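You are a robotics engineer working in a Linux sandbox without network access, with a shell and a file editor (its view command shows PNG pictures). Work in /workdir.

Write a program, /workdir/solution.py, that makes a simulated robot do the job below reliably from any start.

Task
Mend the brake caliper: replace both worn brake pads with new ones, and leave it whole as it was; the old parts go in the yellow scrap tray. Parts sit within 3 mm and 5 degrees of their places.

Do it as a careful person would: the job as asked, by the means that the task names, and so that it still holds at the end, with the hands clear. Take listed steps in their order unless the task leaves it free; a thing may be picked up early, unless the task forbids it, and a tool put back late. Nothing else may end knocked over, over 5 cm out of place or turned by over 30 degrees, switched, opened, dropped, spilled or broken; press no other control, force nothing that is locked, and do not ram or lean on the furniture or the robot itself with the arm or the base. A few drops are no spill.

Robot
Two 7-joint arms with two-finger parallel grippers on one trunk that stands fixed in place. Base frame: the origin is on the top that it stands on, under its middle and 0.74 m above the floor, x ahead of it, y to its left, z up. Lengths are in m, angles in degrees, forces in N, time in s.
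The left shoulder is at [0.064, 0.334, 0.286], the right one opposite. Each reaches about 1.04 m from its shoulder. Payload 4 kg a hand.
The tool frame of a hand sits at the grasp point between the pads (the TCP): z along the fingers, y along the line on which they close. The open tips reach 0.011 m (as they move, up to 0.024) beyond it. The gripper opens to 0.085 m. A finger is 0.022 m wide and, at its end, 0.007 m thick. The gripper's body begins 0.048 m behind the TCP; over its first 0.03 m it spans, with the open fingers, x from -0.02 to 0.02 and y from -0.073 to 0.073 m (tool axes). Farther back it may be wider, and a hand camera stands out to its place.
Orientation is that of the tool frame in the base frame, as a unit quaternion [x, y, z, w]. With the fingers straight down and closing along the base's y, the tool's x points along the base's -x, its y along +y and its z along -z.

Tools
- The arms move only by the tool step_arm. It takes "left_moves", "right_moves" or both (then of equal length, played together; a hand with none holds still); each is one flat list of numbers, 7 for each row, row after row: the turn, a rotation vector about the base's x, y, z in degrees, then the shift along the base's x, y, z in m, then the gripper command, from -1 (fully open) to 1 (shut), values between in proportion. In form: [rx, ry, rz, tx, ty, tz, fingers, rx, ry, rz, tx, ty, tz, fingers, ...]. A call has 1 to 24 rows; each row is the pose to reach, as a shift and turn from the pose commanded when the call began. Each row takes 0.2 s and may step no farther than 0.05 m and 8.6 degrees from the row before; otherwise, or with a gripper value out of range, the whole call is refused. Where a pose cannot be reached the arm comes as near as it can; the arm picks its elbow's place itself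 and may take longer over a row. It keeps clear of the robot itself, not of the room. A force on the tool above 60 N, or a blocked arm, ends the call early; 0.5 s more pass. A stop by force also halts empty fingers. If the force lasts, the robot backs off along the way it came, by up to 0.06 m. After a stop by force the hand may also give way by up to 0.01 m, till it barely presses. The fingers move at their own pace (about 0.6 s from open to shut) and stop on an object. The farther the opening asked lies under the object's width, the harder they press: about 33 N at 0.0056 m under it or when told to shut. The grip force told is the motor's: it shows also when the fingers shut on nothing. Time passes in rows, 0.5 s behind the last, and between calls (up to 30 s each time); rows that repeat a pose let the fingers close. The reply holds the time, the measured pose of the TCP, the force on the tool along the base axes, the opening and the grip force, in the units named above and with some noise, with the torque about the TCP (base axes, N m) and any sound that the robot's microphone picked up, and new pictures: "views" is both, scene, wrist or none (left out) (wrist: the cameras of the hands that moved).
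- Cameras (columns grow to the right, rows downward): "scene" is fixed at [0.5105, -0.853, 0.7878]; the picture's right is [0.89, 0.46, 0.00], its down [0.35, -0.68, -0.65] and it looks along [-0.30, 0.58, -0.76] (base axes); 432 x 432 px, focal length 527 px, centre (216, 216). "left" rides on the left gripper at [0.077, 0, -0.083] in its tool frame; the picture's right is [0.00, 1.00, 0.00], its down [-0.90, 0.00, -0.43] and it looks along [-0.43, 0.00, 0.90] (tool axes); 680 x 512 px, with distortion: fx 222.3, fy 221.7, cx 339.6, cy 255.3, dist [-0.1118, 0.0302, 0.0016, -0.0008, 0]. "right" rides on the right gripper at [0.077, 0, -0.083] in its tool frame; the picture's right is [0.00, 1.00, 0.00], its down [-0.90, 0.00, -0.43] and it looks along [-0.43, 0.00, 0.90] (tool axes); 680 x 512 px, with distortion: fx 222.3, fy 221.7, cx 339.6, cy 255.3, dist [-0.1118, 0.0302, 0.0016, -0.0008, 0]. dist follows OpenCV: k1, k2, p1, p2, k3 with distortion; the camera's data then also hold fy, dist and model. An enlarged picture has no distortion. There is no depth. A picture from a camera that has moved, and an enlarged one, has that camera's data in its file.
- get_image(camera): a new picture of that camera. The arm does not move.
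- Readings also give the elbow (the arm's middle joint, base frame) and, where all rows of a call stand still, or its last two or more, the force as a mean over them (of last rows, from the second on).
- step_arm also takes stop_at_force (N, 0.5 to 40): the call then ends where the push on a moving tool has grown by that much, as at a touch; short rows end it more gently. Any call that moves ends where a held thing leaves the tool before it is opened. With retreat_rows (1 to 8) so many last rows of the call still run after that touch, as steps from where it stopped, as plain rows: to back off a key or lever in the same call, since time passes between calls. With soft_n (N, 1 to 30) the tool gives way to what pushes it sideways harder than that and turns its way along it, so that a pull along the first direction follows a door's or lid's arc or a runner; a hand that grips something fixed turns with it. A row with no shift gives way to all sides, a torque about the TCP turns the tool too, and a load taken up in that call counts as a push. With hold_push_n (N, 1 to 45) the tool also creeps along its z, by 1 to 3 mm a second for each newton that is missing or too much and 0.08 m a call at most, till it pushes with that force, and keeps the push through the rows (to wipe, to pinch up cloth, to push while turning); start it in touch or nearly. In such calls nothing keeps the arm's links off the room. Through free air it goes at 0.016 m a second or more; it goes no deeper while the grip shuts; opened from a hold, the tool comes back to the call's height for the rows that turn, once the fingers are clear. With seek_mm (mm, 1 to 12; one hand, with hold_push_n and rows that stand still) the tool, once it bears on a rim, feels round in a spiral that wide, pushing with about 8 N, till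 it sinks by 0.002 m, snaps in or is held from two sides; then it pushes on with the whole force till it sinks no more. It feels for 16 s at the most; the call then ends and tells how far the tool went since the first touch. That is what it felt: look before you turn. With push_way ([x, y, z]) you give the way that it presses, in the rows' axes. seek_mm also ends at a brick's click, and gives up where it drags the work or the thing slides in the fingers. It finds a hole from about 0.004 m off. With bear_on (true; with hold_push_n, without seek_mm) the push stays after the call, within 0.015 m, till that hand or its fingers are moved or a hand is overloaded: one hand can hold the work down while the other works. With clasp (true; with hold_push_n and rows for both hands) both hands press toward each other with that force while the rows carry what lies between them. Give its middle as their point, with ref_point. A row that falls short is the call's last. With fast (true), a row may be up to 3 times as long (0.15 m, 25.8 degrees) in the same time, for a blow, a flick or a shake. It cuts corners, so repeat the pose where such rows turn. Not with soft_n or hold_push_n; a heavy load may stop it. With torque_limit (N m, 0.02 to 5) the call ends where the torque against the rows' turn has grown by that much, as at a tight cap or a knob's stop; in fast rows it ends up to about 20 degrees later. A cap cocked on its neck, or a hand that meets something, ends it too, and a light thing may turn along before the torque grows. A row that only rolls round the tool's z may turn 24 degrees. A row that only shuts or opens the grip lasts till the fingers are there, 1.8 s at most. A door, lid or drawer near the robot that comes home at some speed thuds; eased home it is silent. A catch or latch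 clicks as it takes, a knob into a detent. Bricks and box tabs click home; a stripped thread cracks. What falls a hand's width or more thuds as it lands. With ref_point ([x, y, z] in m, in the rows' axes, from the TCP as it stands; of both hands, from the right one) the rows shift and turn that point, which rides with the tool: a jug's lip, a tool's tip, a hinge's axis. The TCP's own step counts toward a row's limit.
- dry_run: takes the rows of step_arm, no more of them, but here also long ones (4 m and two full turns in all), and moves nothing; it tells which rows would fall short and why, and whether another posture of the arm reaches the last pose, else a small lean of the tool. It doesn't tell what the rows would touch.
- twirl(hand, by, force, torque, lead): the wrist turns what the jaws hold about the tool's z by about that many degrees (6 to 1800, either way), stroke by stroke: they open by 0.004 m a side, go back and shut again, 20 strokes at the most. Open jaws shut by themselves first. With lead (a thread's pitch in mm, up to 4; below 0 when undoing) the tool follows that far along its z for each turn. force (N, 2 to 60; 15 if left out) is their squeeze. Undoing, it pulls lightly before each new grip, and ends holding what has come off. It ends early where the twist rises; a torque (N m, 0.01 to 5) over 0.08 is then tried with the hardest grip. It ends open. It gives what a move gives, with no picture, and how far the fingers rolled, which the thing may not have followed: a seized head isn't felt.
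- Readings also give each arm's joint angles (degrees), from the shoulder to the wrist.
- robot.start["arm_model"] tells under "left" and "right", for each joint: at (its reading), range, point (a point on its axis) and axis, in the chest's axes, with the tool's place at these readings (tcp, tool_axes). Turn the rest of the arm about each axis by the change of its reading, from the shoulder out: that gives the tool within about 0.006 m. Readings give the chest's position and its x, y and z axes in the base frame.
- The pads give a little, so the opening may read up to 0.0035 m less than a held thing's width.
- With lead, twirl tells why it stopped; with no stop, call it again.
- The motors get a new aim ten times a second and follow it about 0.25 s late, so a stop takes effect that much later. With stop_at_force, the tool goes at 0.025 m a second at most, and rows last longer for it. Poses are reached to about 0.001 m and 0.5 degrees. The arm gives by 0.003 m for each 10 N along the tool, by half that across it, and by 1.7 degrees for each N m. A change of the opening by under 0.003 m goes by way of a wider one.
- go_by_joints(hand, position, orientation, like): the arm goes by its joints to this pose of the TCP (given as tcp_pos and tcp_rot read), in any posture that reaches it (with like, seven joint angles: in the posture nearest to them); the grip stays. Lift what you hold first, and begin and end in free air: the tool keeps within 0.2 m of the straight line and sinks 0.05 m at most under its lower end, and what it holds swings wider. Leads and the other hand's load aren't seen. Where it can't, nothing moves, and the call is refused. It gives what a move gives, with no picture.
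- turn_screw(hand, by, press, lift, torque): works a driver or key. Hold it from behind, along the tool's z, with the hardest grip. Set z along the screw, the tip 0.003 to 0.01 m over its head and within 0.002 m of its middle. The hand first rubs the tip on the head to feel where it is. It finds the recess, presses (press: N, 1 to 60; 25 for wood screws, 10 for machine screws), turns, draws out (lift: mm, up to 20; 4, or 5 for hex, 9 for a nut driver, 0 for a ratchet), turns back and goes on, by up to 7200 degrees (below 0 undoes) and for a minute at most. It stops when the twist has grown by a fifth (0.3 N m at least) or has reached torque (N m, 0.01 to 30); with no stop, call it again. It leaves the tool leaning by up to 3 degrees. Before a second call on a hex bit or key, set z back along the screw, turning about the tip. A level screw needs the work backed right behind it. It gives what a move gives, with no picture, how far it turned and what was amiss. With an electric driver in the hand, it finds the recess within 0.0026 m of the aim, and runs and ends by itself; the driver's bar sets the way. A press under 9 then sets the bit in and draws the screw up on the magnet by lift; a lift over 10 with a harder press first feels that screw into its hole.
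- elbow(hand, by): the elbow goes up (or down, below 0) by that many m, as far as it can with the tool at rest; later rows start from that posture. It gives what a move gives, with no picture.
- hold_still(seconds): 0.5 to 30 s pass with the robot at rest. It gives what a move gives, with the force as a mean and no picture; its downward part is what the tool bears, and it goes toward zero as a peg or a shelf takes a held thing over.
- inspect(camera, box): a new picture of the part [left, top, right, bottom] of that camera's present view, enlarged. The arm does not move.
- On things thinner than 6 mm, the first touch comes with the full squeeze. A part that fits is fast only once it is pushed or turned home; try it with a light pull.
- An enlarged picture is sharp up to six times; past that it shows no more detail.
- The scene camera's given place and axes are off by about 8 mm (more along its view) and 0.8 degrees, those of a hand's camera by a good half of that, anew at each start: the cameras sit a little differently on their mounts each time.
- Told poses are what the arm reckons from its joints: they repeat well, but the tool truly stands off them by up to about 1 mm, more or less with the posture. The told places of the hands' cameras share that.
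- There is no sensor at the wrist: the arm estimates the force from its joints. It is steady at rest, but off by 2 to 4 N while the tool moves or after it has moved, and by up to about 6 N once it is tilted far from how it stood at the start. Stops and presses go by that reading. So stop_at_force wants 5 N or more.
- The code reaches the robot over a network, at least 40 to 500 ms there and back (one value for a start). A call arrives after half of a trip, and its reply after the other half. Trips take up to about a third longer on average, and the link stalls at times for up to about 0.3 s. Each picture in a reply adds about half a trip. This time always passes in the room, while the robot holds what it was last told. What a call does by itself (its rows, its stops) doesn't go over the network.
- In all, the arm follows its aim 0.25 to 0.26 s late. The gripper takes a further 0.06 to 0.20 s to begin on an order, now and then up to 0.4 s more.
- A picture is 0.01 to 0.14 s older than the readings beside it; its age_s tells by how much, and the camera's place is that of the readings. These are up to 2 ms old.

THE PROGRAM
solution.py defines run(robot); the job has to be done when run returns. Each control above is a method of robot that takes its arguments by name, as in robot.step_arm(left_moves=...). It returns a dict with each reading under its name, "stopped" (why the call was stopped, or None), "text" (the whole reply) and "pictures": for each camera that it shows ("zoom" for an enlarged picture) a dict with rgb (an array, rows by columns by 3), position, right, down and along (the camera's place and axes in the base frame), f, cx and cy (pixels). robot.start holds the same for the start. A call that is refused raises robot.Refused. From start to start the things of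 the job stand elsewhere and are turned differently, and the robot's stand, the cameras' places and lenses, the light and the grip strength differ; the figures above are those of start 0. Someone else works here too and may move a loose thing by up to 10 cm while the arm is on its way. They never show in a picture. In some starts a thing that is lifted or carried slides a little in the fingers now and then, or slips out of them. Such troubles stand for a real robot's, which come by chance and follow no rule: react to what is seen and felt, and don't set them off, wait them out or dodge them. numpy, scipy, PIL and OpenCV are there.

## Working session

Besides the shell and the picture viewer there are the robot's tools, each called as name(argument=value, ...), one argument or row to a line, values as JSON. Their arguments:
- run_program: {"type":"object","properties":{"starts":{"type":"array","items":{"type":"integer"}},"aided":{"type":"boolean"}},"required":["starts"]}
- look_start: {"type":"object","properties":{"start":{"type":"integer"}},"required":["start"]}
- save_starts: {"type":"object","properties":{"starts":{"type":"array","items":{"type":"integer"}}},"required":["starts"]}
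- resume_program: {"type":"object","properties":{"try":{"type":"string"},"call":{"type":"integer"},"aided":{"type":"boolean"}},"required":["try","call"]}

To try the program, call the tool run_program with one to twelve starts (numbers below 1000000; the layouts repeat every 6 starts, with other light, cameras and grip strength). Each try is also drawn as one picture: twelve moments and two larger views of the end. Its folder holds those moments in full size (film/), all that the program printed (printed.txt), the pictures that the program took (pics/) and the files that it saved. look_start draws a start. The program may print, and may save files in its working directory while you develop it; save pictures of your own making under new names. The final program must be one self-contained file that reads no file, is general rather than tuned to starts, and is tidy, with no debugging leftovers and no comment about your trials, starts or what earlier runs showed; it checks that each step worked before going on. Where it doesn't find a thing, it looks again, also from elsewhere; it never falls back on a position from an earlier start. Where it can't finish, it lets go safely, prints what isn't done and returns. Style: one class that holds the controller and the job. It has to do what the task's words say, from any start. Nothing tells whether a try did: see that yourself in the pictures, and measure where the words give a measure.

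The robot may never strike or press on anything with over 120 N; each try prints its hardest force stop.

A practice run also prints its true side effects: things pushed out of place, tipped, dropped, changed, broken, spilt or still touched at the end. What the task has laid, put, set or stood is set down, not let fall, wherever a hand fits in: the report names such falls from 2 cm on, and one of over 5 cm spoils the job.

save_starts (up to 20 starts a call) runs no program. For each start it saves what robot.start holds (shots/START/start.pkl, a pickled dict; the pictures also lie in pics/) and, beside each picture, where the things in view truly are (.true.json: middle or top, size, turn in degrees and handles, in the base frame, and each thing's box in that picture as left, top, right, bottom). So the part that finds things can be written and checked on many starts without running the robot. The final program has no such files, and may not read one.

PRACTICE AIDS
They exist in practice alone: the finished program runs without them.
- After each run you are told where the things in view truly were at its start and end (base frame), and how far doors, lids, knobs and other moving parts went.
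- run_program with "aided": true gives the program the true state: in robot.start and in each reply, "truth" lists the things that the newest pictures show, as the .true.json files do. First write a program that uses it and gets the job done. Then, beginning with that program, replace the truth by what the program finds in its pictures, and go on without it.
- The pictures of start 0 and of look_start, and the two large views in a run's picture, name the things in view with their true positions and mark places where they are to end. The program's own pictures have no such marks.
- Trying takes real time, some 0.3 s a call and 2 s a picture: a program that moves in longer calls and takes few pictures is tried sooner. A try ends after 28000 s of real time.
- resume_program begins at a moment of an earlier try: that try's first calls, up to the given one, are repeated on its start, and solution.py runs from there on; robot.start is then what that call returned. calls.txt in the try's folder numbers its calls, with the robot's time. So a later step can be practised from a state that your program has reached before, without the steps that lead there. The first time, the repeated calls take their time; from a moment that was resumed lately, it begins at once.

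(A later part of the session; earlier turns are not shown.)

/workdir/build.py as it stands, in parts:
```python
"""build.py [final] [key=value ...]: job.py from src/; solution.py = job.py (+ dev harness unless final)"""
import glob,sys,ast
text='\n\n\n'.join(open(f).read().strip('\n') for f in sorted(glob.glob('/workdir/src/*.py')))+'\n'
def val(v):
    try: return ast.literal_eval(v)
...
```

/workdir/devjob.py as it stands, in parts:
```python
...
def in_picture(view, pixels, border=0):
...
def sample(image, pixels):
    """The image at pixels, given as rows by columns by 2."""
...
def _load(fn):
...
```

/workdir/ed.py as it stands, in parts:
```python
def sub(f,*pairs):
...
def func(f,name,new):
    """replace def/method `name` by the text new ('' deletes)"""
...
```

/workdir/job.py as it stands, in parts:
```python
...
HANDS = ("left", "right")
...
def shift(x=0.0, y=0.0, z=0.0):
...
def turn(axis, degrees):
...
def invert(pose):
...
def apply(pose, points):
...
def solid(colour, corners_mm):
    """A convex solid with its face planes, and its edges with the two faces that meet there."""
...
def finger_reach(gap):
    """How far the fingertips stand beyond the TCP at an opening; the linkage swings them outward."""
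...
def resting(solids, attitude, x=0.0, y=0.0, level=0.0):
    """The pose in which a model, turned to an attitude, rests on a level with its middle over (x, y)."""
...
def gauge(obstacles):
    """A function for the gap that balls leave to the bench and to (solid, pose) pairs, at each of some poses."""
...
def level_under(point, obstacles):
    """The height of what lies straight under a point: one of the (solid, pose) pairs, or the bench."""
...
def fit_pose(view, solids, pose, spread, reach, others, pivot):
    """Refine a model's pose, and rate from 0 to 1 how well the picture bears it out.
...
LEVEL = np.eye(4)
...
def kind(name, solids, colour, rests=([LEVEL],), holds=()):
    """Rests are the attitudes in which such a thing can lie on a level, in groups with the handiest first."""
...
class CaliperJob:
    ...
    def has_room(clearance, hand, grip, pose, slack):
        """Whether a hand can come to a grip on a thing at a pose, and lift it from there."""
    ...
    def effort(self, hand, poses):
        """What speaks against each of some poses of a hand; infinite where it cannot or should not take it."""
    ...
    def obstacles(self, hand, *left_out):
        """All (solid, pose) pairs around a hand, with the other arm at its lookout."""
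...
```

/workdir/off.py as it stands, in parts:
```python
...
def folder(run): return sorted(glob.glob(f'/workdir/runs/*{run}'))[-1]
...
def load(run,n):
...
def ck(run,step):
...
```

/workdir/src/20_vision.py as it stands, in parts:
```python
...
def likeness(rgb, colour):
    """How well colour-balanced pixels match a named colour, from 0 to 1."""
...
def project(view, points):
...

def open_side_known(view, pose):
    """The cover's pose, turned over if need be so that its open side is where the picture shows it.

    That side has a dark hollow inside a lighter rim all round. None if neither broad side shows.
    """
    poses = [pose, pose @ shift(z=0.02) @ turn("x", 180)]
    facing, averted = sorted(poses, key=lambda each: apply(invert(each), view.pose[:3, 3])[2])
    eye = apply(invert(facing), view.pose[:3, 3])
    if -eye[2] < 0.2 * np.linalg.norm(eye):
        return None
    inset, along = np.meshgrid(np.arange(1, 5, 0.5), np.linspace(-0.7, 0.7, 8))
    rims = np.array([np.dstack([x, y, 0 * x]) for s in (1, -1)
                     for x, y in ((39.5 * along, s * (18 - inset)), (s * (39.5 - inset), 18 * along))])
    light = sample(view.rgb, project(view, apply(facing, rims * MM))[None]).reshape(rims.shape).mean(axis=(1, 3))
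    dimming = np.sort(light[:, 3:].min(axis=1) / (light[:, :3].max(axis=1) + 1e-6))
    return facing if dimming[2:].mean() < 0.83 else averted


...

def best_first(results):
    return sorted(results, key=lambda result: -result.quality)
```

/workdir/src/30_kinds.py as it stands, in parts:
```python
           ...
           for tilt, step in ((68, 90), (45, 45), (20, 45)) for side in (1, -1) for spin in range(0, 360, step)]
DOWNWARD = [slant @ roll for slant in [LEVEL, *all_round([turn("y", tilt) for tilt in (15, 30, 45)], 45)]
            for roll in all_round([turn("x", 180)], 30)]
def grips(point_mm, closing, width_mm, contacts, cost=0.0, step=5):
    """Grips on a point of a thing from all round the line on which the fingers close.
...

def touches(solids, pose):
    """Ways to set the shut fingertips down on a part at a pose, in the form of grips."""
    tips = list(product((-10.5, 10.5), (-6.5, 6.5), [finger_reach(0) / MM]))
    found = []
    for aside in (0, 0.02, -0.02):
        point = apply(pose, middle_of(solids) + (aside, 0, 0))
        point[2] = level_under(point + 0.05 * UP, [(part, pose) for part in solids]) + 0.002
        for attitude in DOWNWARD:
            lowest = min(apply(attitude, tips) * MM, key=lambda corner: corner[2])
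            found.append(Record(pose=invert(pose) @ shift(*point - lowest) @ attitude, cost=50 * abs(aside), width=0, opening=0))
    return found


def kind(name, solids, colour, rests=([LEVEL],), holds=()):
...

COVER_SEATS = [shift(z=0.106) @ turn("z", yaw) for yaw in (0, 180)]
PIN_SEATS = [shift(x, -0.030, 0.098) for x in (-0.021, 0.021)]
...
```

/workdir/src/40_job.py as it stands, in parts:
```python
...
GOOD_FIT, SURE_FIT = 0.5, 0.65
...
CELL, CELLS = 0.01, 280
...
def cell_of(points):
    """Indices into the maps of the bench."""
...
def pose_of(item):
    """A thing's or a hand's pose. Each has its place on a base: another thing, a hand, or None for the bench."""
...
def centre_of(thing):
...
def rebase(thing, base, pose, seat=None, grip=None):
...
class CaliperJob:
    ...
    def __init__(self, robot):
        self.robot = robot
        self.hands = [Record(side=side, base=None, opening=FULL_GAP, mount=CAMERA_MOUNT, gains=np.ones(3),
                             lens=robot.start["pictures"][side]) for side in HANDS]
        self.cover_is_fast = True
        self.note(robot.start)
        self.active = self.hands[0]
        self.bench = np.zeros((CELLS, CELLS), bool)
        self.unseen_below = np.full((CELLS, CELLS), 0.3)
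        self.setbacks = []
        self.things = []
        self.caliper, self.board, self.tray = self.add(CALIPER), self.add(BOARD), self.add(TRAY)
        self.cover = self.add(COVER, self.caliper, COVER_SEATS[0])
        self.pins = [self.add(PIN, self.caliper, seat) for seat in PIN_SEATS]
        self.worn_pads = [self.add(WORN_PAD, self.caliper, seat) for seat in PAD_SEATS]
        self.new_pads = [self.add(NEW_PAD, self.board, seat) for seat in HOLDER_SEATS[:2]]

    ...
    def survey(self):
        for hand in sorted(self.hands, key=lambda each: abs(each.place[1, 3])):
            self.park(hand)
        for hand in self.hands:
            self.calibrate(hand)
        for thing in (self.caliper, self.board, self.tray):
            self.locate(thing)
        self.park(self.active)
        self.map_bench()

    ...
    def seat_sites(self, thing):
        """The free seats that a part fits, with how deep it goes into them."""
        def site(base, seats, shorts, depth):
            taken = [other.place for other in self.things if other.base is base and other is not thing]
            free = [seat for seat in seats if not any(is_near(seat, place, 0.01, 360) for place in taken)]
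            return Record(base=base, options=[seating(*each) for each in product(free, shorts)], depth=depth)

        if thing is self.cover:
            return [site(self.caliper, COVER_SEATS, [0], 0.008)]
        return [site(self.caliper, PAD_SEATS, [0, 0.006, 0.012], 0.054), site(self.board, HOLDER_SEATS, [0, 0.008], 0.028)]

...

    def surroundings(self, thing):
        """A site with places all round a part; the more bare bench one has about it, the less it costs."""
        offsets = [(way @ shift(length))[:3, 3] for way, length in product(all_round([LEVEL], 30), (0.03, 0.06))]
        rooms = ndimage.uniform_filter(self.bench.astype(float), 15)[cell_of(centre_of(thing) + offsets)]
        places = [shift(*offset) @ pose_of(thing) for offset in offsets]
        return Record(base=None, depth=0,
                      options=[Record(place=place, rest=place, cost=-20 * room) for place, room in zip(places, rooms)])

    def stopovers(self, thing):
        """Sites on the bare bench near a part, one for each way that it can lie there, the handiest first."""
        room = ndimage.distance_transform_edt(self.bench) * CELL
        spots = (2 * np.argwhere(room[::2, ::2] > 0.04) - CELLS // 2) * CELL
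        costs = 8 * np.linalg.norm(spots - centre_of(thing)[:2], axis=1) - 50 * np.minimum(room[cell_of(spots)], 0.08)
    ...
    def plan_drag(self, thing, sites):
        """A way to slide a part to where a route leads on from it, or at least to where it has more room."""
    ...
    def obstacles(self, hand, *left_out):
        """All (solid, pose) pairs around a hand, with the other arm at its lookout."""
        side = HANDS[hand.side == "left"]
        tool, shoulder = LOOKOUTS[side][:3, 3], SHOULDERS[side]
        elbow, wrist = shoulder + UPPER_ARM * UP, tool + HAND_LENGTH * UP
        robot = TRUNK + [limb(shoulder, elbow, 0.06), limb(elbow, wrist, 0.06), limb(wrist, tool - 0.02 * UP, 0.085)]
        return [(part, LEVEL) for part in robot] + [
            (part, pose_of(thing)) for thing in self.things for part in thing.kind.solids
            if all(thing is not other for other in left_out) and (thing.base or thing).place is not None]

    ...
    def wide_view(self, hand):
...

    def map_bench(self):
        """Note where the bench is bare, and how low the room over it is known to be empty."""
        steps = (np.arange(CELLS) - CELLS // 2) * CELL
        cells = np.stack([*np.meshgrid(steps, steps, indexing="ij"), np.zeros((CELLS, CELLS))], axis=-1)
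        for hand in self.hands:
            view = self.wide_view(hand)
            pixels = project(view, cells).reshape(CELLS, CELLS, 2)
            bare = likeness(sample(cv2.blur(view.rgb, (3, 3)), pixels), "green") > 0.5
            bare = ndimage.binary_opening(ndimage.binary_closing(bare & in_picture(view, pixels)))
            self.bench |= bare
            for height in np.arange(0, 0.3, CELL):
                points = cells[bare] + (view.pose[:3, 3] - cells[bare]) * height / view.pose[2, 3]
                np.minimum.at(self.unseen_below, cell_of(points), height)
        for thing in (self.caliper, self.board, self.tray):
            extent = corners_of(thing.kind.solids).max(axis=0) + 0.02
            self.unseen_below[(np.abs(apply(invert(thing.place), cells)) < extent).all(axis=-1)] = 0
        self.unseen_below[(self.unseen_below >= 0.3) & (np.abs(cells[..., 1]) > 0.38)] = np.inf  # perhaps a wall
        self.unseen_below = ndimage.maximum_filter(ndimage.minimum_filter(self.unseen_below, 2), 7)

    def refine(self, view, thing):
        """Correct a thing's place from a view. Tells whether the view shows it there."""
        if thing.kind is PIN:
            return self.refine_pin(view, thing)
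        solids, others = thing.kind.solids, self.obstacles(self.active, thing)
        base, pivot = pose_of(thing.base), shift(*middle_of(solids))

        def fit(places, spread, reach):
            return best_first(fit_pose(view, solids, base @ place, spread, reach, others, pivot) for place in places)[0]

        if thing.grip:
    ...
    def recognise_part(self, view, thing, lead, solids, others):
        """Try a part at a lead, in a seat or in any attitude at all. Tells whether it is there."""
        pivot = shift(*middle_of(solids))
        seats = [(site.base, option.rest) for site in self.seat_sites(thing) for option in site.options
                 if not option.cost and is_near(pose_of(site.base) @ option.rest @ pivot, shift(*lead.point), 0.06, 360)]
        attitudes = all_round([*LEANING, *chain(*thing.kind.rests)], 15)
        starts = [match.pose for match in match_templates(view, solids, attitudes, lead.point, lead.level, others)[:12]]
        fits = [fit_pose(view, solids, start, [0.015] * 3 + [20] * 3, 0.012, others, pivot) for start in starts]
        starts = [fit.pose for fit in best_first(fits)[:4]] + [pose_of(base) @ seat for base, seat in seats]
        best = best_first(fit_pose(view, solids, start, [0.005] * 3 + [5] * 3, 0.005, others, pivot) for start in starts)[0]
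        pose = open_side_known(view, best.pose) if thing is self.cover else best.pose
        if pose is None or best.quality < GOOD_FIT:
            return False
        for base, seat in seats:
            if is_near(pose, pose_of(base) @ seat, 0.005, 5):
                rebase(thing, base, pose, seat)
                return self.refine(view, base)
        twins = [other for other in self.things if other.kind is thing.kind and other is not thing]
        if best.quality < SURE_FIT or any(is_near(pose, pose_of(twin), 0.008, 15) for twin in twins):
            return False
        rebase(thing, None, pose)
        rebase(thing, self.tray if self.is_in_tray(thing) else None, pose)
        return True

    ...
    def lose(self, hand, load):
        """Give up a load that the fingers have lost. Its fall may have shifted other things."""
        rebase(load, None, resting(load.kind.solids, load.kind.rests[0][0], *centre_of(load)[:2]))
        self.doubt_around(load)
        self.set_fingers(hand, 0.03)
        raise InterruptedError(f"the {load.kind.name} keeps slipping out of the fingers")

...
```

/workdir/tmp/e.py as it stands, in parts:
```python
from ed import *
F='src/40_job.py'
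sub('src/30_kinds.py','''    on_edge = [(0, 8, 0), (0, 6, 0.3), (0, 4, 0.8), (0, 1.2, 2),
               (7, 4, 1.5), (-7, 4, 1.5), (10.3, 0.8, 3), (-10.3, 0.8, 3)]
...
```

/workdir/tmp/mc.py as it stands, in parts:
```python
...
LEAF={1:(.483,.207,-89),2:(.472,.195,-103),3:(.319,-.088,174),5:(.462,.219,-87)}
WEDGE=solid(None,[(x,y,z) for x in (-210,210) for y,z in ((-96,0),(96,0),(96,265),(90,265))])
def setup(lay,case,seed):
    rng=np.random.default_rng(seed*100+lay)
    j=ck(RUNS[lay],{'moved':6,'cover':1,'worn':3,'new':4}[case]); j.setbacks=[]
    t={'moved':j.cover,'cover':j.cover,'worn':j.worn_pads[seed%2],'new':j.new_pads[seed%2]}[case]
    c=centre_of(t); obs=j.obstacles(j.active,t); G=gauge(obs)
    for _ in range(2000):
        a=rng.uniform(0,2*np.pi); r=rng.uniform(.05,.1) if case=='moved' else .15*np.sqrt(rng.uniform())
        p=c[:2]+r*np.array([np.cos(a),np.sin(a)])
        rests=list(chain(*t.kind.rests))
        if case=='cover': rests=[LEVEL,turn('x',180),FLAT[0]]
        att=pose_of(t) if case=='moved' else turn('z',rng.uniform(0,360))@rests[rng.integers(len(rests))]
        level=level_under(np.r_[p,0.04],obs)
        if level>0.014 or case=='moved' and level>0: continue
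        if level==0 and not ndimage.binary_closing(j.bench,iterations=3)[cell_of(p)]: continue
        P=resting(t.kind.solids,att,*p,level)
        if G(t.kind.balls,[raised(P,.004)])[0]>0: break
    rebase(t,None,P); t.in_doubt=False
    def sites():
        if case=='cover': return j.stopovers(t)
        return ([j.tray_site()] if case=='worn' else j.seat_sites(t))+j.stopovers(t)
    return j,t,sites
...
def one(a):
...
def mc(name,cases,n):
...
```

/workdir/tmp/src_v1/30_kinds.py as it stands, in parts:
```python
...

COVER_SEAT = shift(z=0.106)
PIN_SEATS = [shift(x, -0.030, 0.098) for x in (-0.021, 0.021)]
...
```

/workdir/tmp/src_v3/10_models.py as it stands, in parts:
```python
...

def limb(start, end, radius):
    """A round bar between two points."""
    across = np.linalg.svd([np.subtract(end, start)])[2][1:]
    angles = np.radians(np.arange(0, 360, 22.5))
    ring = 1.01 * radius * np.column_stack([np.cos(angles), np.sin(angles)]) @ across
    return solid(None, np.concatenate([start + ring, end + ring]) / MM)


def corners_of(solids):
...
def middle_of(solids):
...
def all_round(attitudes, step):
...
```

View /workdir/tmp/m.png

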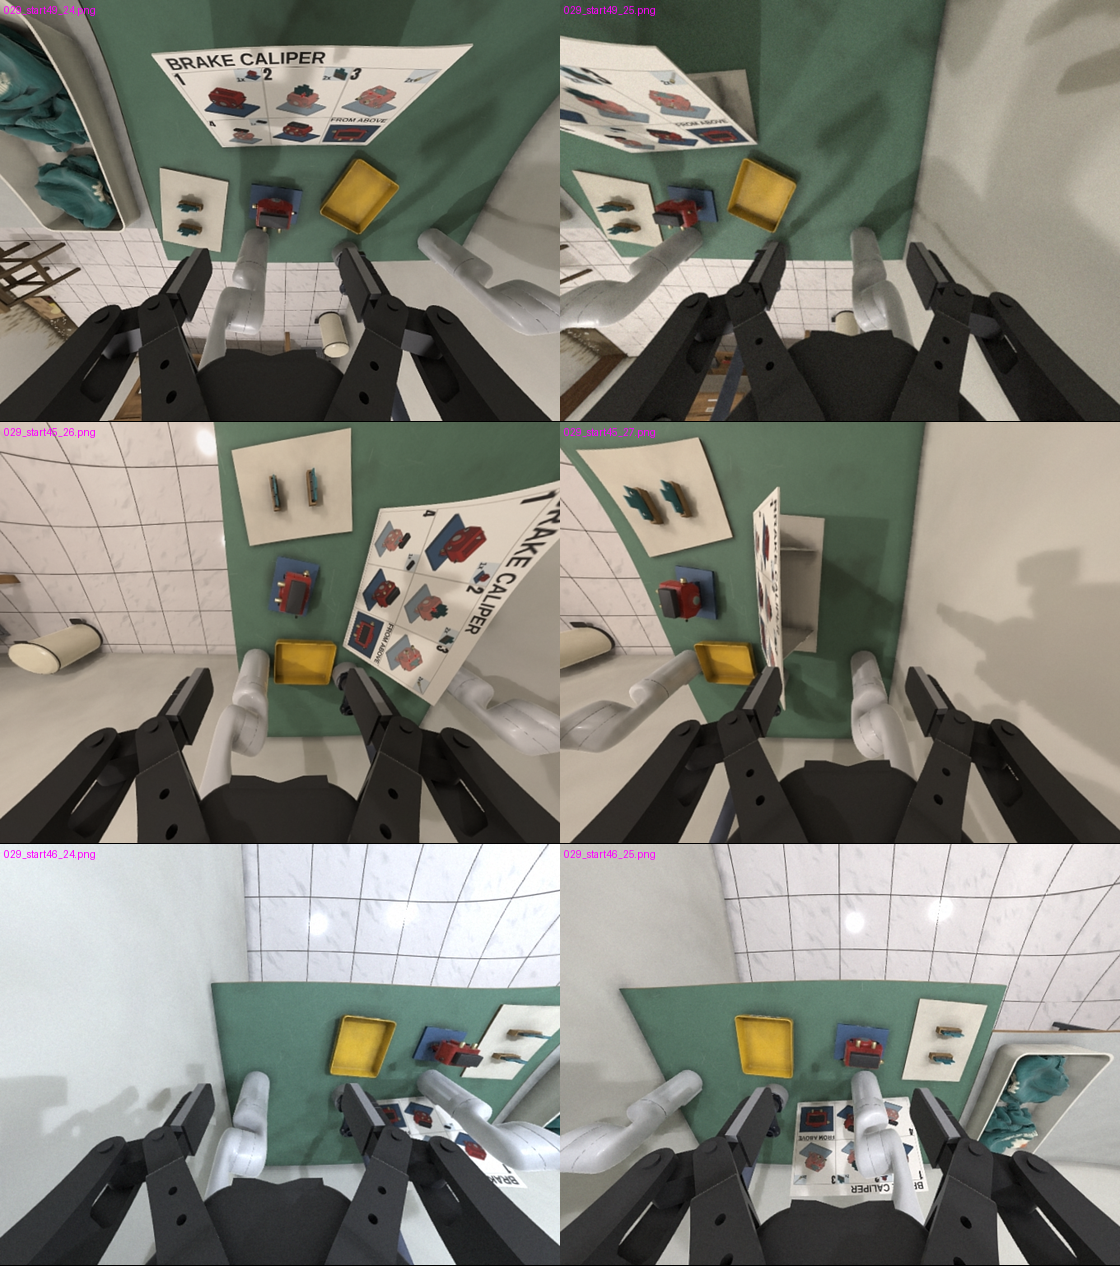

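```bash
cd /workdir && python3 - <<'E'
from off import *
def card(run,top=265):
    return [solid("pale",[(x,y-96.5,z) for x in (-210,210) for y,z in ((0,2),(3,1),(run,top),(run+3,top-1))])]
for run,(x,y,a) in (('029_start49',(.483,.207,-89)),('029_start45',(.319,-.088,174)),('029_start44',(.472,.195,-103))):
    n=devjob._load(f"{folder(run)}/c/1.pkl")['calls']
    j,h,v,d=load(run,n-1)
    for r in (110,120,130,140,150):
        f=fit_pose(v,card(r),shift(x,y)@turn('z',a),(.01,.01,0,0,0,3),.02,j.obstacles(h),LEVEL)
        print(run,r,round(f.quality,2),six(f.pose))
E
```

```text
029_start49 110 0.36 [503.  211.4   0.    0.    0.  -89.7]
029_start49 120 0.4 [493.4 207.2   0.    0.    0.  -89.7]
029_start49 130 0.42 [487.7 204.4   0.    0.    0.  -88. ]
029_start49 140 0.57 [487.7 199.3   0.    0.    0.  -86.3]
029_start49 150 0.87 [483.9 205.8   0.    0.    0.  -88.6]
029_start45 110 0.49 [314.7 -88.8   0.    0.    0.  173.7]
029_start45 120 0.54 [315.6 -89.    0.    0.    0.  173.8]
029_start45 130 0.62 [316.5 -89.6   0.    0.    0.  173.7]
029_start45 140 0.69 [317.3 -89.2   0.    0.    0.  173.9]
029_start45 150 0.9 [318.  -88.3   0.    0.    0.  173.7]
029_start44 110 0.39 [ 491.5  193.2    0.    -0.    -0.  -103.4]
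029_start44 120 0.5 [ 483.8  194.     0.    -0.    -0.  -104.1]
029_start44 130 0.45 [ 478.7  191.4    0.    -0.    -0.  -101.6]
029_start44 140 0.67 [ 484.7  195.7    0.    -0.    -0.  -102.9]
029_start44 150 0.8 [ 474.3  195.5    0.    -0.    -0.  -102.9]
```

```bash
cd /workdir && python3 - <<'E'
from ed import *
sub('src/10_models.py','''def limb(start''','''def leaflet_model():
    """A card that leans back, and the room that it takes up with its foot. Origin on the bench, print toward -y."""
    card = [(x, y, z) for x in (-210, 210) for y, z in ((-96, 2), (-93, 0), (55, 265), (58, 263))]
    return [solid("pale", card), solid(None, card + [(-210, 97, 0), (210, 97, 0)])]


def limb(start''')
sub('src/20_vision.py','''def best_first(results''','''def find_leaflet(views, feet, others):
    """The leaflet's best fit among the poses that have the middle of its lower edge at one of the feet."""
    card = leaflet_model()[:1]
    middle = middle_of(card)
    outline = np.concatenate([np.linspace(*ends, 5)[1:-1] for ends in card[0].edges if np.ptp(ends, axis=0).max() > 0.1])
    poses = np.array([shift(*foot) for foot in feet])[:, None] @ all_round([shift(y=-outline[:, 1].min())], 5)
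    poses, scores = poses.reshape(-1, 4, 4), 0
    for view, (scale, weight) in product(views, ((0.92, 1), (1.1, -1))):
        pixels = project(view, (middle + scale * (outline - middle)) @ poses[:, :3, :3].swapaxes(1, 2) + poses[:, None, :3, 3])
        pale = ndimage.map_coordinates(cv2.blur(likeness(view.rgb, "pale"), (7, 7)), pixels.T[::-1], order=0, mode="nearest")
        scores += weight * pale.reshape(len(poses), -1).mean(axis=1)
    return best_first(fit_pose(view, card, pose, (0.02, 0.02, 0, 0, 0, 5), 0.025, others, LEVEL)
                      for view, pose in product(views, poses[np.argsort(-scores)[:3]]))[0]


def best_first(results''')
sub('src/40_job.py','''        for hand in self.hands:
            view = self.wide_view(hand)
            pixels = project(view, cells)''','''        views = [self.wide_view(hand) for hand in self.hands]
        for view in views:
            pixels = project(view, cells)''',
'''        for thing in (self.caliper, self.board, self.tray):
            extent = corners_of(thing.kind.solids).max(axis=0) + 0.02
            self.unseen_below[(np.abs(apply(invert(thing.place), cells)) < extent).all(axis=-1)] = 0
''','''        leaflet = find_leaflet(views, cells[ndimage.binary_dilation(self.bench) & ~self.bench], self.obstacles(self.active))
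        if leaflet.quality > GOOD_FIT:
            self.bystanders.append((leaflet_model()[1], leaflet.pose))
        for part, pose in self.bystanders + [(thing.kind.solids[0], thing.place) for thing in self.things if not thing.base]:
            extent = part.corners.max(axis=0) + 0.025
            self.unseen_below[(np.abs(apply(invert(pose), cells)) < extent).all(axis=-1)] = 0
''','''        self.setbacks = []
        self.things = []
''','''        self.setbacks, self.bystanders, self.things = [], [], []
''','''        return [(part, LEVEL) for part in robot] + [
''','''        return [(part, LEVEL) for part in robot] + self.bystanders + [
''','''"""Note where the bench is bare, and how low the room over it is known to be empty."""''',
'''"""Note where the bench is bare, how low the room over it is known to be empty, and where the leaflet stands."""''')
E
python3 build.py; cat >> off.py <<'E'
def remap(run,j=None):
    """redo map_bench from the saved lookout views; the result is put into j"""
    n=_load(f"{folder(run)}/c/1.pkl")['calls']; k=ck(run,1); V=[load(run,n-1)[2],load(run,n)[2]]
    k.bench=np.zeros((CELLS,CELLS),bool); k.unseen_below=np.full((CELLS,CELLS),0.3); k.bystanders=[]
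    k.wide_view=lambda h:V[HANDS.index(h.side)]; k.map_bench()
    if j: j.bench,j.unseen_below,j.bystanders=k.bench,k.unseen_below,k.bystanders
    return k
E
python3 - <<'E'
from off import *
f=devjob.find_leaflet
def g(*a):
    t=time.process_time(); r=f(*a); print(run,int(run[9:])%6,round(r.quality,2),six(r.pose)[[0,1,5]],round(time.process_time()-t,1)); return r
devjob.find_leaflet=g
for run in [os.path.basename(d) for d in sorted(glob.glob('/workdir/runs/029*')+glob.glob('/workdir/runs/025*'))]: remap(run)
E
```

```text
025_start100 4 0.41 [ 158.8 -588.6 -175. ] 1.9
025_start101 5 0.91 [459.2 222.3 -87.2] 2.2
025_start104 2 0.9 [ 470.5  197.6 -103.1] 2.0
025_start106 4 0.34 [-102.2 -258.4  134.4] 1.9
025_start108 0 0.31 [ 219.5 -661.4   99.7] 2.1
025_start109 1 0.92 [483.  210.8 -88.5] 2.2
025_start111 3 0.94 [318.3 -84.8 173.8] 2.1
025_start19 1 0.92 [481.4 211.4 -88.5] 2.0
025_start22 4 0.81 [-119.7 -297.3   94. ] 2.0
025_start25 1 0.93 [482.5 210.8 -88.5] 2.1
029_start38 2 0.9 [ 470.5  200.5 -103.3] 2.1
029_start44 2 0.9 [ 469.9  202.  -103. ] 2.1
029_start45 3 0.91 [317.5 -84.6 173.9] 2.1
029_start46 4 0.4 [ 277.4 -634.8  136.4] 2.0
029_start47 5 0.93 [458.1 222.4 -86.9] 2.2
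029_start48 0 0.37 [ 149.3 -609.1 -175.7] 2.0
029_start49 1 0.91 [481.4 210.4 -88.6] 2.1
029_start50 2 0.9 [ 467.7  195.9 -103.3] 2.1
029_start51 3 0.94 [318.3 -83.8 173.8] 2.1
029_start52 4 0.75 [-111.6 -435.4   93.8] 2.1
029_start53 5 0.9 [103.6 797.3   0.5] 2.1
029_start55 1 0.92 [482.1 212.3 -88.4] 2.1
```

```bash
cd /workdir && python3 - <<'E'
from off import *
ims=[]
for run in ('029_start53','029_start47'):
    n=devjob._load(f"{folder(run)}/c/1.pkl")['calls']
    v=load(run,n-1)[2]
    ims.append(np.hstack([np.clip(v.rgb[...,::-1]*255,0,255),np.dstack([likeness(v.rgb,'pale')*255,likeness(v.rgb,'green')*160,likeness(v.rgb,'red')*255])]).astype(np.uint8)[:330])
cv2.imwrite('/workdir/tmp/m.png',cv2.resize(np.vstack(ims),None,fx=.75,fy=.75,interpolation=cv2.INTER_AREA))
E
```

```text
(no output)
```

View /workdir/tmp/m.png

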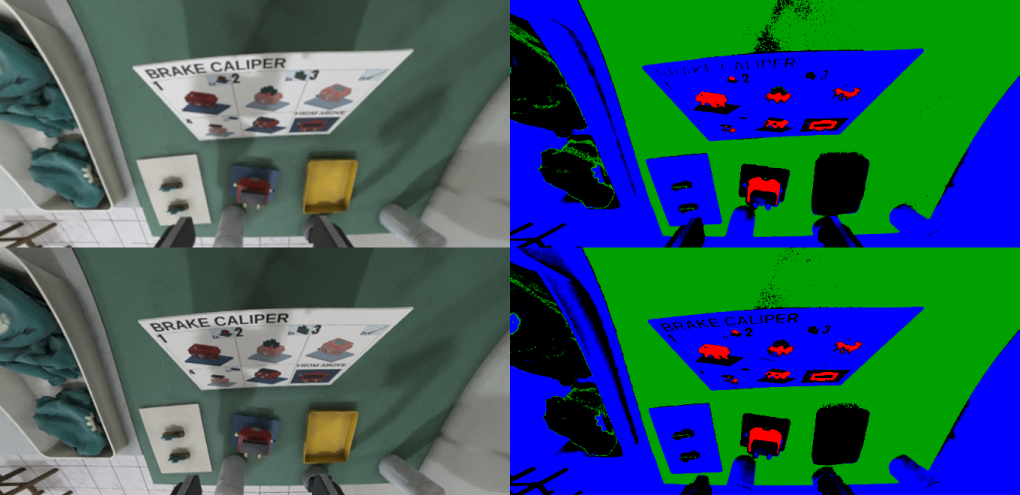

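```bash
cd /workdir && python3 - <<'E'
from ed import *
func('src/20_vision.py','find_leaflet','''
def find_leaflet(views, feet, others):
    """The leaflet's fit where it stands out best from the bench, with the middle of its lower edge at one of the feet."""
    card = leaflet_model()[:1]
    middle = middle_of(card)
    outline = np.concatenate([np.linspace(*ends, 5)[1:-1] for ends in card[0].edges if np.ptp(ends, axis=0).max() > 0.1])
    poses = np.array([shift(*foot) for foot in feet])[:, None] @ all_round([shift(y=-outline[:, 1].min())], 5)
    poses, scores = poses.reshape(-1, 4, 4), 0

    def shows(view, colour, scale):
        points = (middle + scale * (outline - middle)) @ poses[:, :3, :3].swapaxes(1, 2) + poses[:, None, :3, 3]
        return ndimage.map_coordinates(cv2.blur(likeness(view.rgb, colour), (7, 7)), project(view, points).T[::-1], order=0)

    for view in views:
        scores += (shows(view, "pale", 0.9) * shows(view, "green", 1.12)).reshape(len(poses), -1).mean(axis=1)
    return best_first(fit_pose(view, card, poses[scores.argmax()], (0.02, 0.02, 0, 0, 0, 5), 0.025, others, LEVEL)
                      for view in views)[0]
''')
E
python3 build.py; sed -i 's/^    return best_first(fit_pose(view, card, poses/    global SC; SC=scores,poses\n&/' devjob.py; python3 - <<'E'
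from off import *
f=devjob.find_leaflet
def g(*a):
    r=f(*a); s,p=devjob.SC; far=np.linalg.norm(p[:,:3,3]-r.pose[:3,3],axis=1)>.25
    print(run[4:],int(run[9:])%6,round(r.quality,2),six(r.pose)[[0,1,5]].round(),'%.2f %.2f'%(s.max(),s[far].max()),end=' | '); return r
devjob.find_leaflet=g
for run in [os.path.basename(d) for d in sorted(glob.glob('/workdir/runs/029*')+glob.glob('/workdir/runs/025*')+glob.glob('/workdir/runs/020*'))]: remap(run)
E
```

```text
start18 0 0.21 [ 230. -618.   83.] 0.59 0.58 | start19 1 0.89 [481. 206. -89.] 1.02 0.58 | start20 2 0.9 [ 471.  201. -103.] 0.91 0.57 | start21 3 0.9 [317. -88. 174.] 0.71 0.62 | start22 4 0.31 [ 238. -611.   83.] 0.59 0.52 | start23 5 0.92 [457. 223. -87.] 1.08 0.54 | start25 1 0.86 [481. 207. -89.] 1.05 0.61 | start26 2 0.9 [ 471.  201. -103.] 1.00 0.56 | start29 5 0.93 [462. 223. -87.] 0.92 0.53 | start31 1 0.79 [483. 206. -89.] 1.11 0.61 | start100 4 0.2 [ 229. -614.   99.] 0.56 0.50 | start101 5 0.91 [459. 222. -87.] 0.95 0.57 | start104 2 0.9 [ 470.  198. -103.] 0.99 0.59 | start106 4 0.18 [ 259. -634.   77.] 0.56 0.50 | start108 0 0.17 [ 233. -612.   85.] 0.60 0.51 | start109 1 0.52 [474. 195. -84.] 0.98 0.64 | start111 3 0.94 [318. -85. 174.] 0.92 0.62 | start19 1 0.89 [481. 206. -89.] 1.02 0.58 | start22 4 0.26 [ 238. -625.   83.] 0.59 0.53 | start25 1 0.86 [480. 207. -89.] 1.03 0.62 | start38 2 0.9 [ 470.  202. -103.] 0.92 0.55 | start44 2 0.9 [ 470.  202. -103.] 0.95 0.53 | start45 3 0.91 [317. -85. 174.] 0.93 0.62 | start46 4 0.21 [ 235. -610.   97.] 0.57 0.52 | start47 5 0.93 [458. 222. -87.] 0.96 0.51 | start48 0 0.21 [ 234. -621.   82.] 0.57 0.51 | start49 1 0.86 [483. 206. -89.] 1.04 0.59 | start50 2 0.9 [ 468.  196. -103.] 1.00 0.55 | start51 3 0.94 [318. -84. 174.] 0.86 0.62 | start52 4 0.23 [ 242.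 -611.   95.] 0.55 0.49 | start53 5 0.86 [460. 219. -87.] 1.01 0.59 | start55 1 0.83 [482. 206. -89.] 1.04 0.60 | 
```

```bash
cd /workdir && python3 - <<'E'
from ed import *
func('src/40_job.py','map_bench','''
    def map_bench(self):
        """Note where the bench is bare, where the leaflet stands, and how low the rest of the room is seen to be empty."""
        steps = (np.arange(CELLS) - CELLS // 2) * CELL
        cells = np.stack([*np.meshgrid(steps, steps, indexing="ij"), np.zeros((CELLS, CELLS))], axis=-1)

        def mark_known(solids, pose):
            extent = corners_of(solids).max(axis=0) + 0.025
            self.unseen_below[(np.abs(apply(invert(pose), cells)) < extent).all(axis=-1)] = 0

        views = [self.wide_view(hand) for hand in self.hands]
        for view in views:
            pixels = project(view, cells).reshape(CELLS, CELLS, 2)
            bare = likeness(sample(cv2.blur(view.rgb, (3, 3)), pixels), "green") > 0.5
            bare = ndimage.binary_opening(ndimage.binary_closing(bare & in_picture(view, pixels)))
            self.bench |= bare
            for height in np.arange(0, 0.3, CELL):
                points = cells[bare] + (view.pose[:3, 3] - cells[bare]) * height / view.pose[2, 3]
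                np.minimum.at(self.unseen_below, cell_of(points), height)
        for thing in (self.caliper, self.board, self.tray):
            mark_known(thing.kind.solids, thing.place)
        feet = cells[ndimage.binary_dilation(self.bench) & (self.unseen_below > 0)]
        leaflet = find_leaflet(views, feet, self.obstacles(self.active))
        if leaflet.quality > GOOD_FIT:
            self.bystanders.append((LEAFLET[1], leaflet.pose))
            mark_known(LEAFLET, leaflet.pose)
        self.unseen_below[(self.unseen_below >= 0.3) & (np.abs(cells[..., 1]) > 0.38)] = np.inf  # perhaps a wall
        self.unseen_below = ndimage.maximum_filter(ndimage.minimum_filter(self.unseen_below, 2), 7)
''')
sub('src/40_job.py','''        leaflet = find_leaflet(views, feet, self.obstacles(self.active))
''','''        card, hull = leaflet_model()
        leaflet = find_card(views, card, feet, self.obstacles(self.active))
''','(LEAFLET[1], leaflet.pose)','(hull, leaflet.pose)','mark_known(LEAFLET, ','mark_known([hull], ')
func('src/20_vision.py','find_leaflet','''
def find_card(views, card, feet, others):
    """A pale card's fit where it stands out best from the bench, with the middle of its lower edge at one of the feet."""
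    middle = middle_of([card])
    outline = np.concatenate([np.linspace(*ends, 5)[1:-1] for ends in card.edges if np.ptp(ends, axis=0).max() > 0.1])
    poses = np.array([shift(*foot) for foot in feet])[:, None] @ all_round([shift(y=-outline[:, 1].min())], 4)
    poses = poses.reshape(-1, 4, 4)

    def shows(view, colour, scale):
        points = (middle + scale * (outline - middle)) @ poses[:, :3, :3].swapaxes(1, 2) + poses[:, None, :3, 3]
        alike = cv2.blur(likeness(view.rgb, colour), (7, 7))
        return ndimage.map_coordinates(alike, project(view, points).T[::-1], order=0).reshape(len(poses), -1)

    scores = sum(shows(view, "pale", 0.9) * shows(view, "green", 1.12) for view in views).sum(axis=1)
    return best_first(fit_pose(view, [card], poses[scores.argmax()], (0.02, 0.02, 0, 0, 0, 5), 0.025, others, LEVEL)
                      for view in views)[0]
''')
sub('src/10_models.py','''    return [solid("pale", card), solid(None, card + [(-210, 97, 0), (210, 97, 0)])]''','''    return solid("pale", card), solid(None, card + [(-210, 97, 0), (210, 97, 0)])''')
func('src/40_job.py','surroundings','''
    def surroundings(self, thing):
        """A site with places all round a part. The more bare bench one has about it, the less it costs."""
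        room = ndimage.uniform_filter(self.bench.astype(float), 15)
        options = []
        for way, length in product(all_round([LEVEL], 30), (0.03, 0.06)):
            offset = length * way[:3, 0]
            place, cell = shift(*offset) @ pose_of(thing), cell_of(centre_of(thing) + offset)
            if not self.unseen_below[cell]:
                options.append(Record(place=place, rest=place, cost=-20 * room[cell]))
        return Record(base=None, options=options, depth=0)
''')
E
python3 build.py; sed -i 's/^    return best_first(fit_pose(view, \[card\], poses/    global SC; SC=scores\/24,poses\n&/' devjob.py; python3 - <<'E'
from off import *
import pickle
f=devjob.find_card
def g(*a):
    r=f(*a); s,p=devjob.SC; far=np.linalg.norm(p[:,:3,3]-r.pose[:3,3],axis=1)>.25
    print(run[9:],int(run[9:])%6,round(r.quality,2),*six(r.pose)[[0,1,5]].round().astype(int),'%.1f %.1f'%(s.max(),s[far].max()),end=' | '); return r
devjob.find_card=g
M={}
for run in [os.path.basename(d) for d in sorted(glob.glob('/workdir/runs/029*')+glob.glob('/workdir/runs/018*')+glob.glob('/workdir/runs/020*'))]:
    k=remap(run); M[run]=(k.bench,k.unseen_below,k.bystanders)
pickle.dump(M,open('/workdir/tmp/maps.pkl','wb'))
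E
sed -i "s/j.setbacks=\[\]\$/j.setbacks=[]; j.bench,j.unseen_below,j.bystanders=MAPS[RUNS[lay]]/; s/^LEAF=/MAPS=pickle.load(open('\/workdir\/tmp\/maps.pkl','rb'))\nLEAF=/; s/(96,265),(90,265)/(58,265),(55,265)/" tmp/mc.py
```

```text
12 0 0.37 84 -147 -71 0.5 0.5 | 13 1 0.71 482 206 -89 1.1 0.5 | 14 2 0.92 472 201 -103 0.9 0.5 | 15 3 0.93 321 -89 173 0.9 0.5 | 16 4 0.15 80 496 67 0.5 0.5 | 17 5 0.92 458 224 -87 1.0 0.5 | 18 0 0.34 88 -147 -71 0.6 0.5 | 19 1 0.89 481 206 -89 1.0 0.5 | 20 2 0.9 471 201 -103 0.9 0.5 | 21 3 0.92 319 -84 174 0.7 0.5 | 22 4 0.31 68 -156 -66 0.5 0.5 | 23 5 0.92 457 223 -87 1.0 0.5 | 25 1 0.86 481 207 -89 1.1 0.5 | 26 2 0.88 471 203 -103 1.1 0.5 | 29 5 0.85 459 219 -87 0.9 0.5 | 31 1 0.79 483 206 -89 1.2 0.5 | 38 2 0.9 470 202 -103 0.9 0.5 | 44 2 0.9 470 202 -103 0.9 0.5 | 45 3 0.91 317 -85 174 0.9 0.5 | 46 4 0.22 42 486 69 0.5 0.5 | 47 5 0.83 462 219 -87 1.0 0.5 | 48 0 0.33 99 -142 -71 0.5 0.5 | 49 1 0.86 483 206 -89 1.1 0.5 | 50 2 0.9 468 196 -103 1.0 0.5 | 51 3 0.94 318 -84 174 0.9 0.5 | 52 4 0.24 71 487 67 0.5 0.5 | 53 5 0.86 460 219 -87 1.0 0.5 | 55 1 0.64 480 205 -88 1.1 0.5 | 
```

```bash
cd /workdir && python3 build.py; timeout 570 python3 - <<'E'
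exec(open('/workdir/tmp/mc.py').read())
mc('easy',['moved','cover','new','worn'],8)
E
```

```text
easy moved n 48 fail [] drag 1 legs [ 0 39  9] leaf [] unseen 21 corner 0 cpu 0.2 2
easy cover n 48 fail [(2, 4)] drag 11 legs [ 0 14 20 10  2  0  2] leaf [] unseen 23 corner 0 cpu 6.2 122
easy new n 48 fail [] drag 0 legs [ 0 12 29  7] leaf [] unseen 35 corner 20 cpu 6.2 34
easy worn n 48 fail [(3, 5), (4, 2)] drag 10 legs [ 1 35  8  3  0  0  1] leaf [] unseen 12 corner 18 cpu 3.4 70
```

```bash
cd /workdir && python3 - <<'E'
from ed import *
sub('src/20_vision.py','''    return best_first(fit_pose(view, [card], poses[scores.argmax()], (0.02, 0.02, 0, 0, 0, 5), 0.025, others, LEVEL)
                      for view in views)[0]
''','''    best = Record(pose=poses[scores.argmax()])
    for reach in (0.025, 0.012):
        best = best_first(fit_pose(view, [card], best.pose, (reach, reach, 0, 0, 0, 5), reach, others, LEVEL)
                          for view in views)[0]
    return best
''','''def open_side_known(view, pose):
    """The cover's pose, turned over if need be so that its open side is where the picture shows it.

    That side has a dark hollow inside a lighter rim all round. None if neither broad side shows.
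    """
''','''def cover_pose(view, pose, before):
    """Of the cover's poses with one outline, that with its ends as before and its open side where the picture shows it.

    That side has a dark hollow inside a lighter rim all round. None if neither broad side shows.
    """
    pose = pose @ turn("z", 180 * (pose[:3, 0] @ before[:3, 0] < 0))
''')
sub('src/30_kinds.py','''COVER_SEATS = [shift(z=0.106) @ turn("z", yaw) for yaw in (0, 180)]''','COVER_SEAT = shift(z=0.106)')
sub('src/40_job.py','COVER_SEATS[0]','COVER_SEAT','COVER_SEATS, [0]','[COVER_SEAT], [0]',
'open_side_known(view, best.pose)','cover_pose(view, best.pose, pose_of(thing))',
'leaflet.quality > GOOD_FIT','leaflet.quality > SURE_FIT',
'resting(load.kind.solids, load.kind.rests[0][0], *centre_of(load)[:2])','resting(load.kind.solids, pose_of(load), *centre_of(load)[:2])')
E
python3 build.py; python3 - <<'E'
from off import *
f=devjob.find_card
def g(*a):
    r=f(*a); print(run[9:],int(run[9:])%6,round(r.quality,2),end=' | '); return r
devjob.find_card=g
for run in [os.path.basename(d) for d in sorted(glob.glob('/workdir/runs/029*')+glob.glob('/workdir/runs/018*')+glob.glob('/workdir/runs/025*'))]: remap(run)
E
echo; python3 lg.py 029_start38 236 244 -v 2>/dev/null | cut -c1-150; timeout 400 python3 - <<'E'
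exec(open('/workdir/tmp/mc.py').read())
for a in ((2,'cover',4),(3,'worn',5),(4,'worn',2)):
    j,t,sites=setup(*a)
    for k in range(3):
        leg=j.plan_drag(t,sites()[:1])
        print(a,(centre_of(t)*1e3).round(),(pose_of(t)[2,:3]*100).round(),(pose_of(t)[:3,0]*100).round(),len(j.surroundings(t).options),bool(leg))
        if not leg: break
        rebase(t,None,leg.option.rest)
E
```

```text
12 0 0.34 | 13 1 0.93 | 14 2 0.92 | 15 3 0.93 | 16 4 0.23 | 17 5 0.92 | 100 4 0.35 | 101 5 0.91 | 104 2 0.9 | 106 4 0.36 | 108 0 0.32 | 109 1 0.5 | 111 3 0.94 | 19 1 0.92 | 22 4 0.29 | 25 1 0.93 | 38 2 0.9 | 44 2 0.9 | 45 3 0.92 | 46 4 0.26 | 47 5 0.93 | 48 0 0.33 | 49 1 0.91 | 50 2 0.9 | 51 3 0.95 | 52 4 0.26 | 53 5 0.92 | 55 1 0.92 | 
#236 refine caliper ok q=0.86 cm=0.96 q0=0.86 d=[0.3 0.4 -0.4 -0.1 0 -0.2] place=[208.5 280.8 0.4 0.2 -0.1 -66.3]
#236 refine pin ok q=0.79 cm=0.91 q0=0.78 d=[-0.1 0.1 -0 0 0 -0] place=[20 -68.9 93.4 5.6 0.1 -1.2]
#237 step_6 l t=426.9 p=[141.7 224.9 109.1] F=[0.2 -0.9 -0.3] gap=20.0 saf=10
#238 step_1 l t=428.0 p=[141.6 225 108.9] F=[-0.3 -0.5 0.0] gap=11.1
#239 step_4 l t=429.4 p=[143.5 224.6 114.3] F=[0.6 -1.7 -1.3] gap=11.1 saf=15
#240 step_22 l t=434.6 p=[170.8 236 114.1] F=[1.6 0.6 -1.1] gap=11.1 saf=8 TOUCH22
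#241 step_1 l t=435.7 p=[170.3 236 114.9] F=[0.9 0.1 -0.4] gap=20.7
#242 step_5 l t=437.3 p=[181.7 231.8 147.3] F=[0.6 -0.2 -0.4] gap=20.7
#243 refine caliper ok q=0.89 cm=0.99 q0=0.89 d=[0.1 -0.6 -0.4 -0 -0.2 0.1] place=[208 280.5 -0 0.1 -0.2 -66.1]
#243 refine pin ok q=0.82 cm=0.82 q0=0.82 d=[-0.3 -1.5 0.8 -0.1 0 -0.5] place=[21.1 -39.4 98 0 -0 -0.3]
!! InterruptedError a pin does not slide as far as it should
slide_pin pin
plan_stroke pin
-> left [0 -12 16] z [-0 -50 -87] cost=1.0 0.0 cpu 0
grasp left pin
#244 step_2 l t=441.0 p=[181.6 232.4 187.2] F=[1.0 0.5 -1.2] gap=20.7
(2, 'cover', 4) [ 77. 218.  18.] [  0. 100.   0.] [-81. -59.   0.] 21 True
(2, 'cover', 4) [ 62. 192.  18.] [  0. 100.   0.] [-81. -59.   0.] 24 True
(2, 'cover', 4) [ 47. 218.  18.] [  0. 100.   0.] [-81. -59.   0.] 22 True
(3, 'worn', 5) [223. 331.   3.] [   0. -100.    0.] [-73. -69.   0.] 23 True
(3, 'worn', 5) [193. 331.   3.] [   0. -100.    0.] [-73. -69.   0.] 23 True
(3, 'worn', 5) [223. 331.   3.] [   0. -100.    0.] [-73. -69.   0.] 23 True
(4, 'worn', 2) [ 266. -306.   14.] [  0. 100.   0.] [93. 36.  0.] 24 False
```

```bash
cd /workdir && python3 - <<'E'
from ed import *
func('src/30_kinds.py','touches','''
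def touches(solids, pose):
    """Ways to set the shut fingertips down on a part at a pose, in the form of grips."""
    tips = list(product((-0.0105, 0.0105), (-0.0065, 0.0065), [finger_reach(0)]))
    frames = [shift(*-min(apply(attitude, tips), key=lambda corner: corner[2])) @ attitude for attitude in DOWNWARD]
    found = []
    for way, aside in [(LEVEL, 0), *product(all_round([LEVEL], 45), [0.022])]:
        x, y, z = apply(pose, middle_of(solids)) + aside * way[:3, 0]
        top = level_under((x, y, z + 0.05), [(part, pose) for part in solids])
        found += [Record(pose=invert(pose) @ shift(x, y, top + 0.002) @ frame, cost=50 * aside, width=0, opening=0)
                  for frame in frames if top > 0]
    return found
''')
sub('src/30_kinds.py','(15, 30, 45)], 45)]','(15, 30, 45, 60)], 45)]')
E
python3 build.py; for f in runs/01[48]*/log.txt runs/020*/log.txt runs/025_start{19,22,25}/log.txt runs/029*/log.txt; do awk -v f=${f:5:12} '/slipping|slipped/{s=1;print f,$3,$4,$5} s&&/found (worn|new|cover)/{print "    ",$0;s=0}' $f; done | cut -c1-170;  timeout 500 python3 - <<'E'
exec(open('/workdir/tmp/mc.py').read())
for a in ((3,'worn',5),(4,'worn',2)):
    j,t,sites=setup(*a)
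    start=pose_of(t); hand=j.active; poses=np.array([g.pose for g in t.kind.grips]); e=j.effort(hand,start@poses)
    G=gauge(j.obstacles(hand,t)+[(p,start) for p in t.kind.solids])
    print(np.isfinite(e).sum(),sum(j.has_room(G,hand,t.kind.grips[i],start,0) for i in np.nonzero(np.isfinite(e))[0]))
    r=one(a); print(r['ok'],[l[:2] for l in r['legs']],r['cpu'])
E
```

```text
018_start17/ the new pad
        #142 found new pad q=0.96 [201. 542.  39.] up [  1.   1. 100.] pad board cpu 9 TRUE (210 249 90 y-98 t1) (201 542 39 y-86 t1)
020_start22/ the new pad
        #153 found new pad q=0.87 [ 171. -577.   38.] up [  0.   1. 100.] pad board cpu 8 TRUE (201 -310 90 y83 t0) (170 -578 39 y87 t1)
029_start38/ the new pad
        #145 found new pad q=0.86 [247. 435.  10.] up [24. 97. -0.]  cpu 7 TRUE (248 435 11 y92 t90) (210 555 39 y-90 t1)
029_start47/ the worn pad
        #143 found worn pad q=0.56 [195. 252.  88.] up [  1.  -1. 100.] caliper cpu 8 TRUE (195 251 90 y81 t0)
029_start48/ the new pad
        #163 found new pad q=0.95 [ 228. -553.   23.] up [-5. 92. 38.]  cpu 8 TRUE (222 -302 90 y95 t0) (229 -553 25 y98 t68)
029_start53/ the worn pad
        #126 found cover q=0.92 [-34. 277.   8.] up [  0.  -1. 100.]  cpu 9 TRUE (-33 274 10 y108 t0)
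445 0
False [('drag', 0), ('drag', 0), ('drag', 0), ('drag', 0), ('drag', 0), ('drag', 0)] 71.634671493
700 0
True [('drag', 1.0999999999999999), ('leg', 1.8)] 5.418385102000002
```

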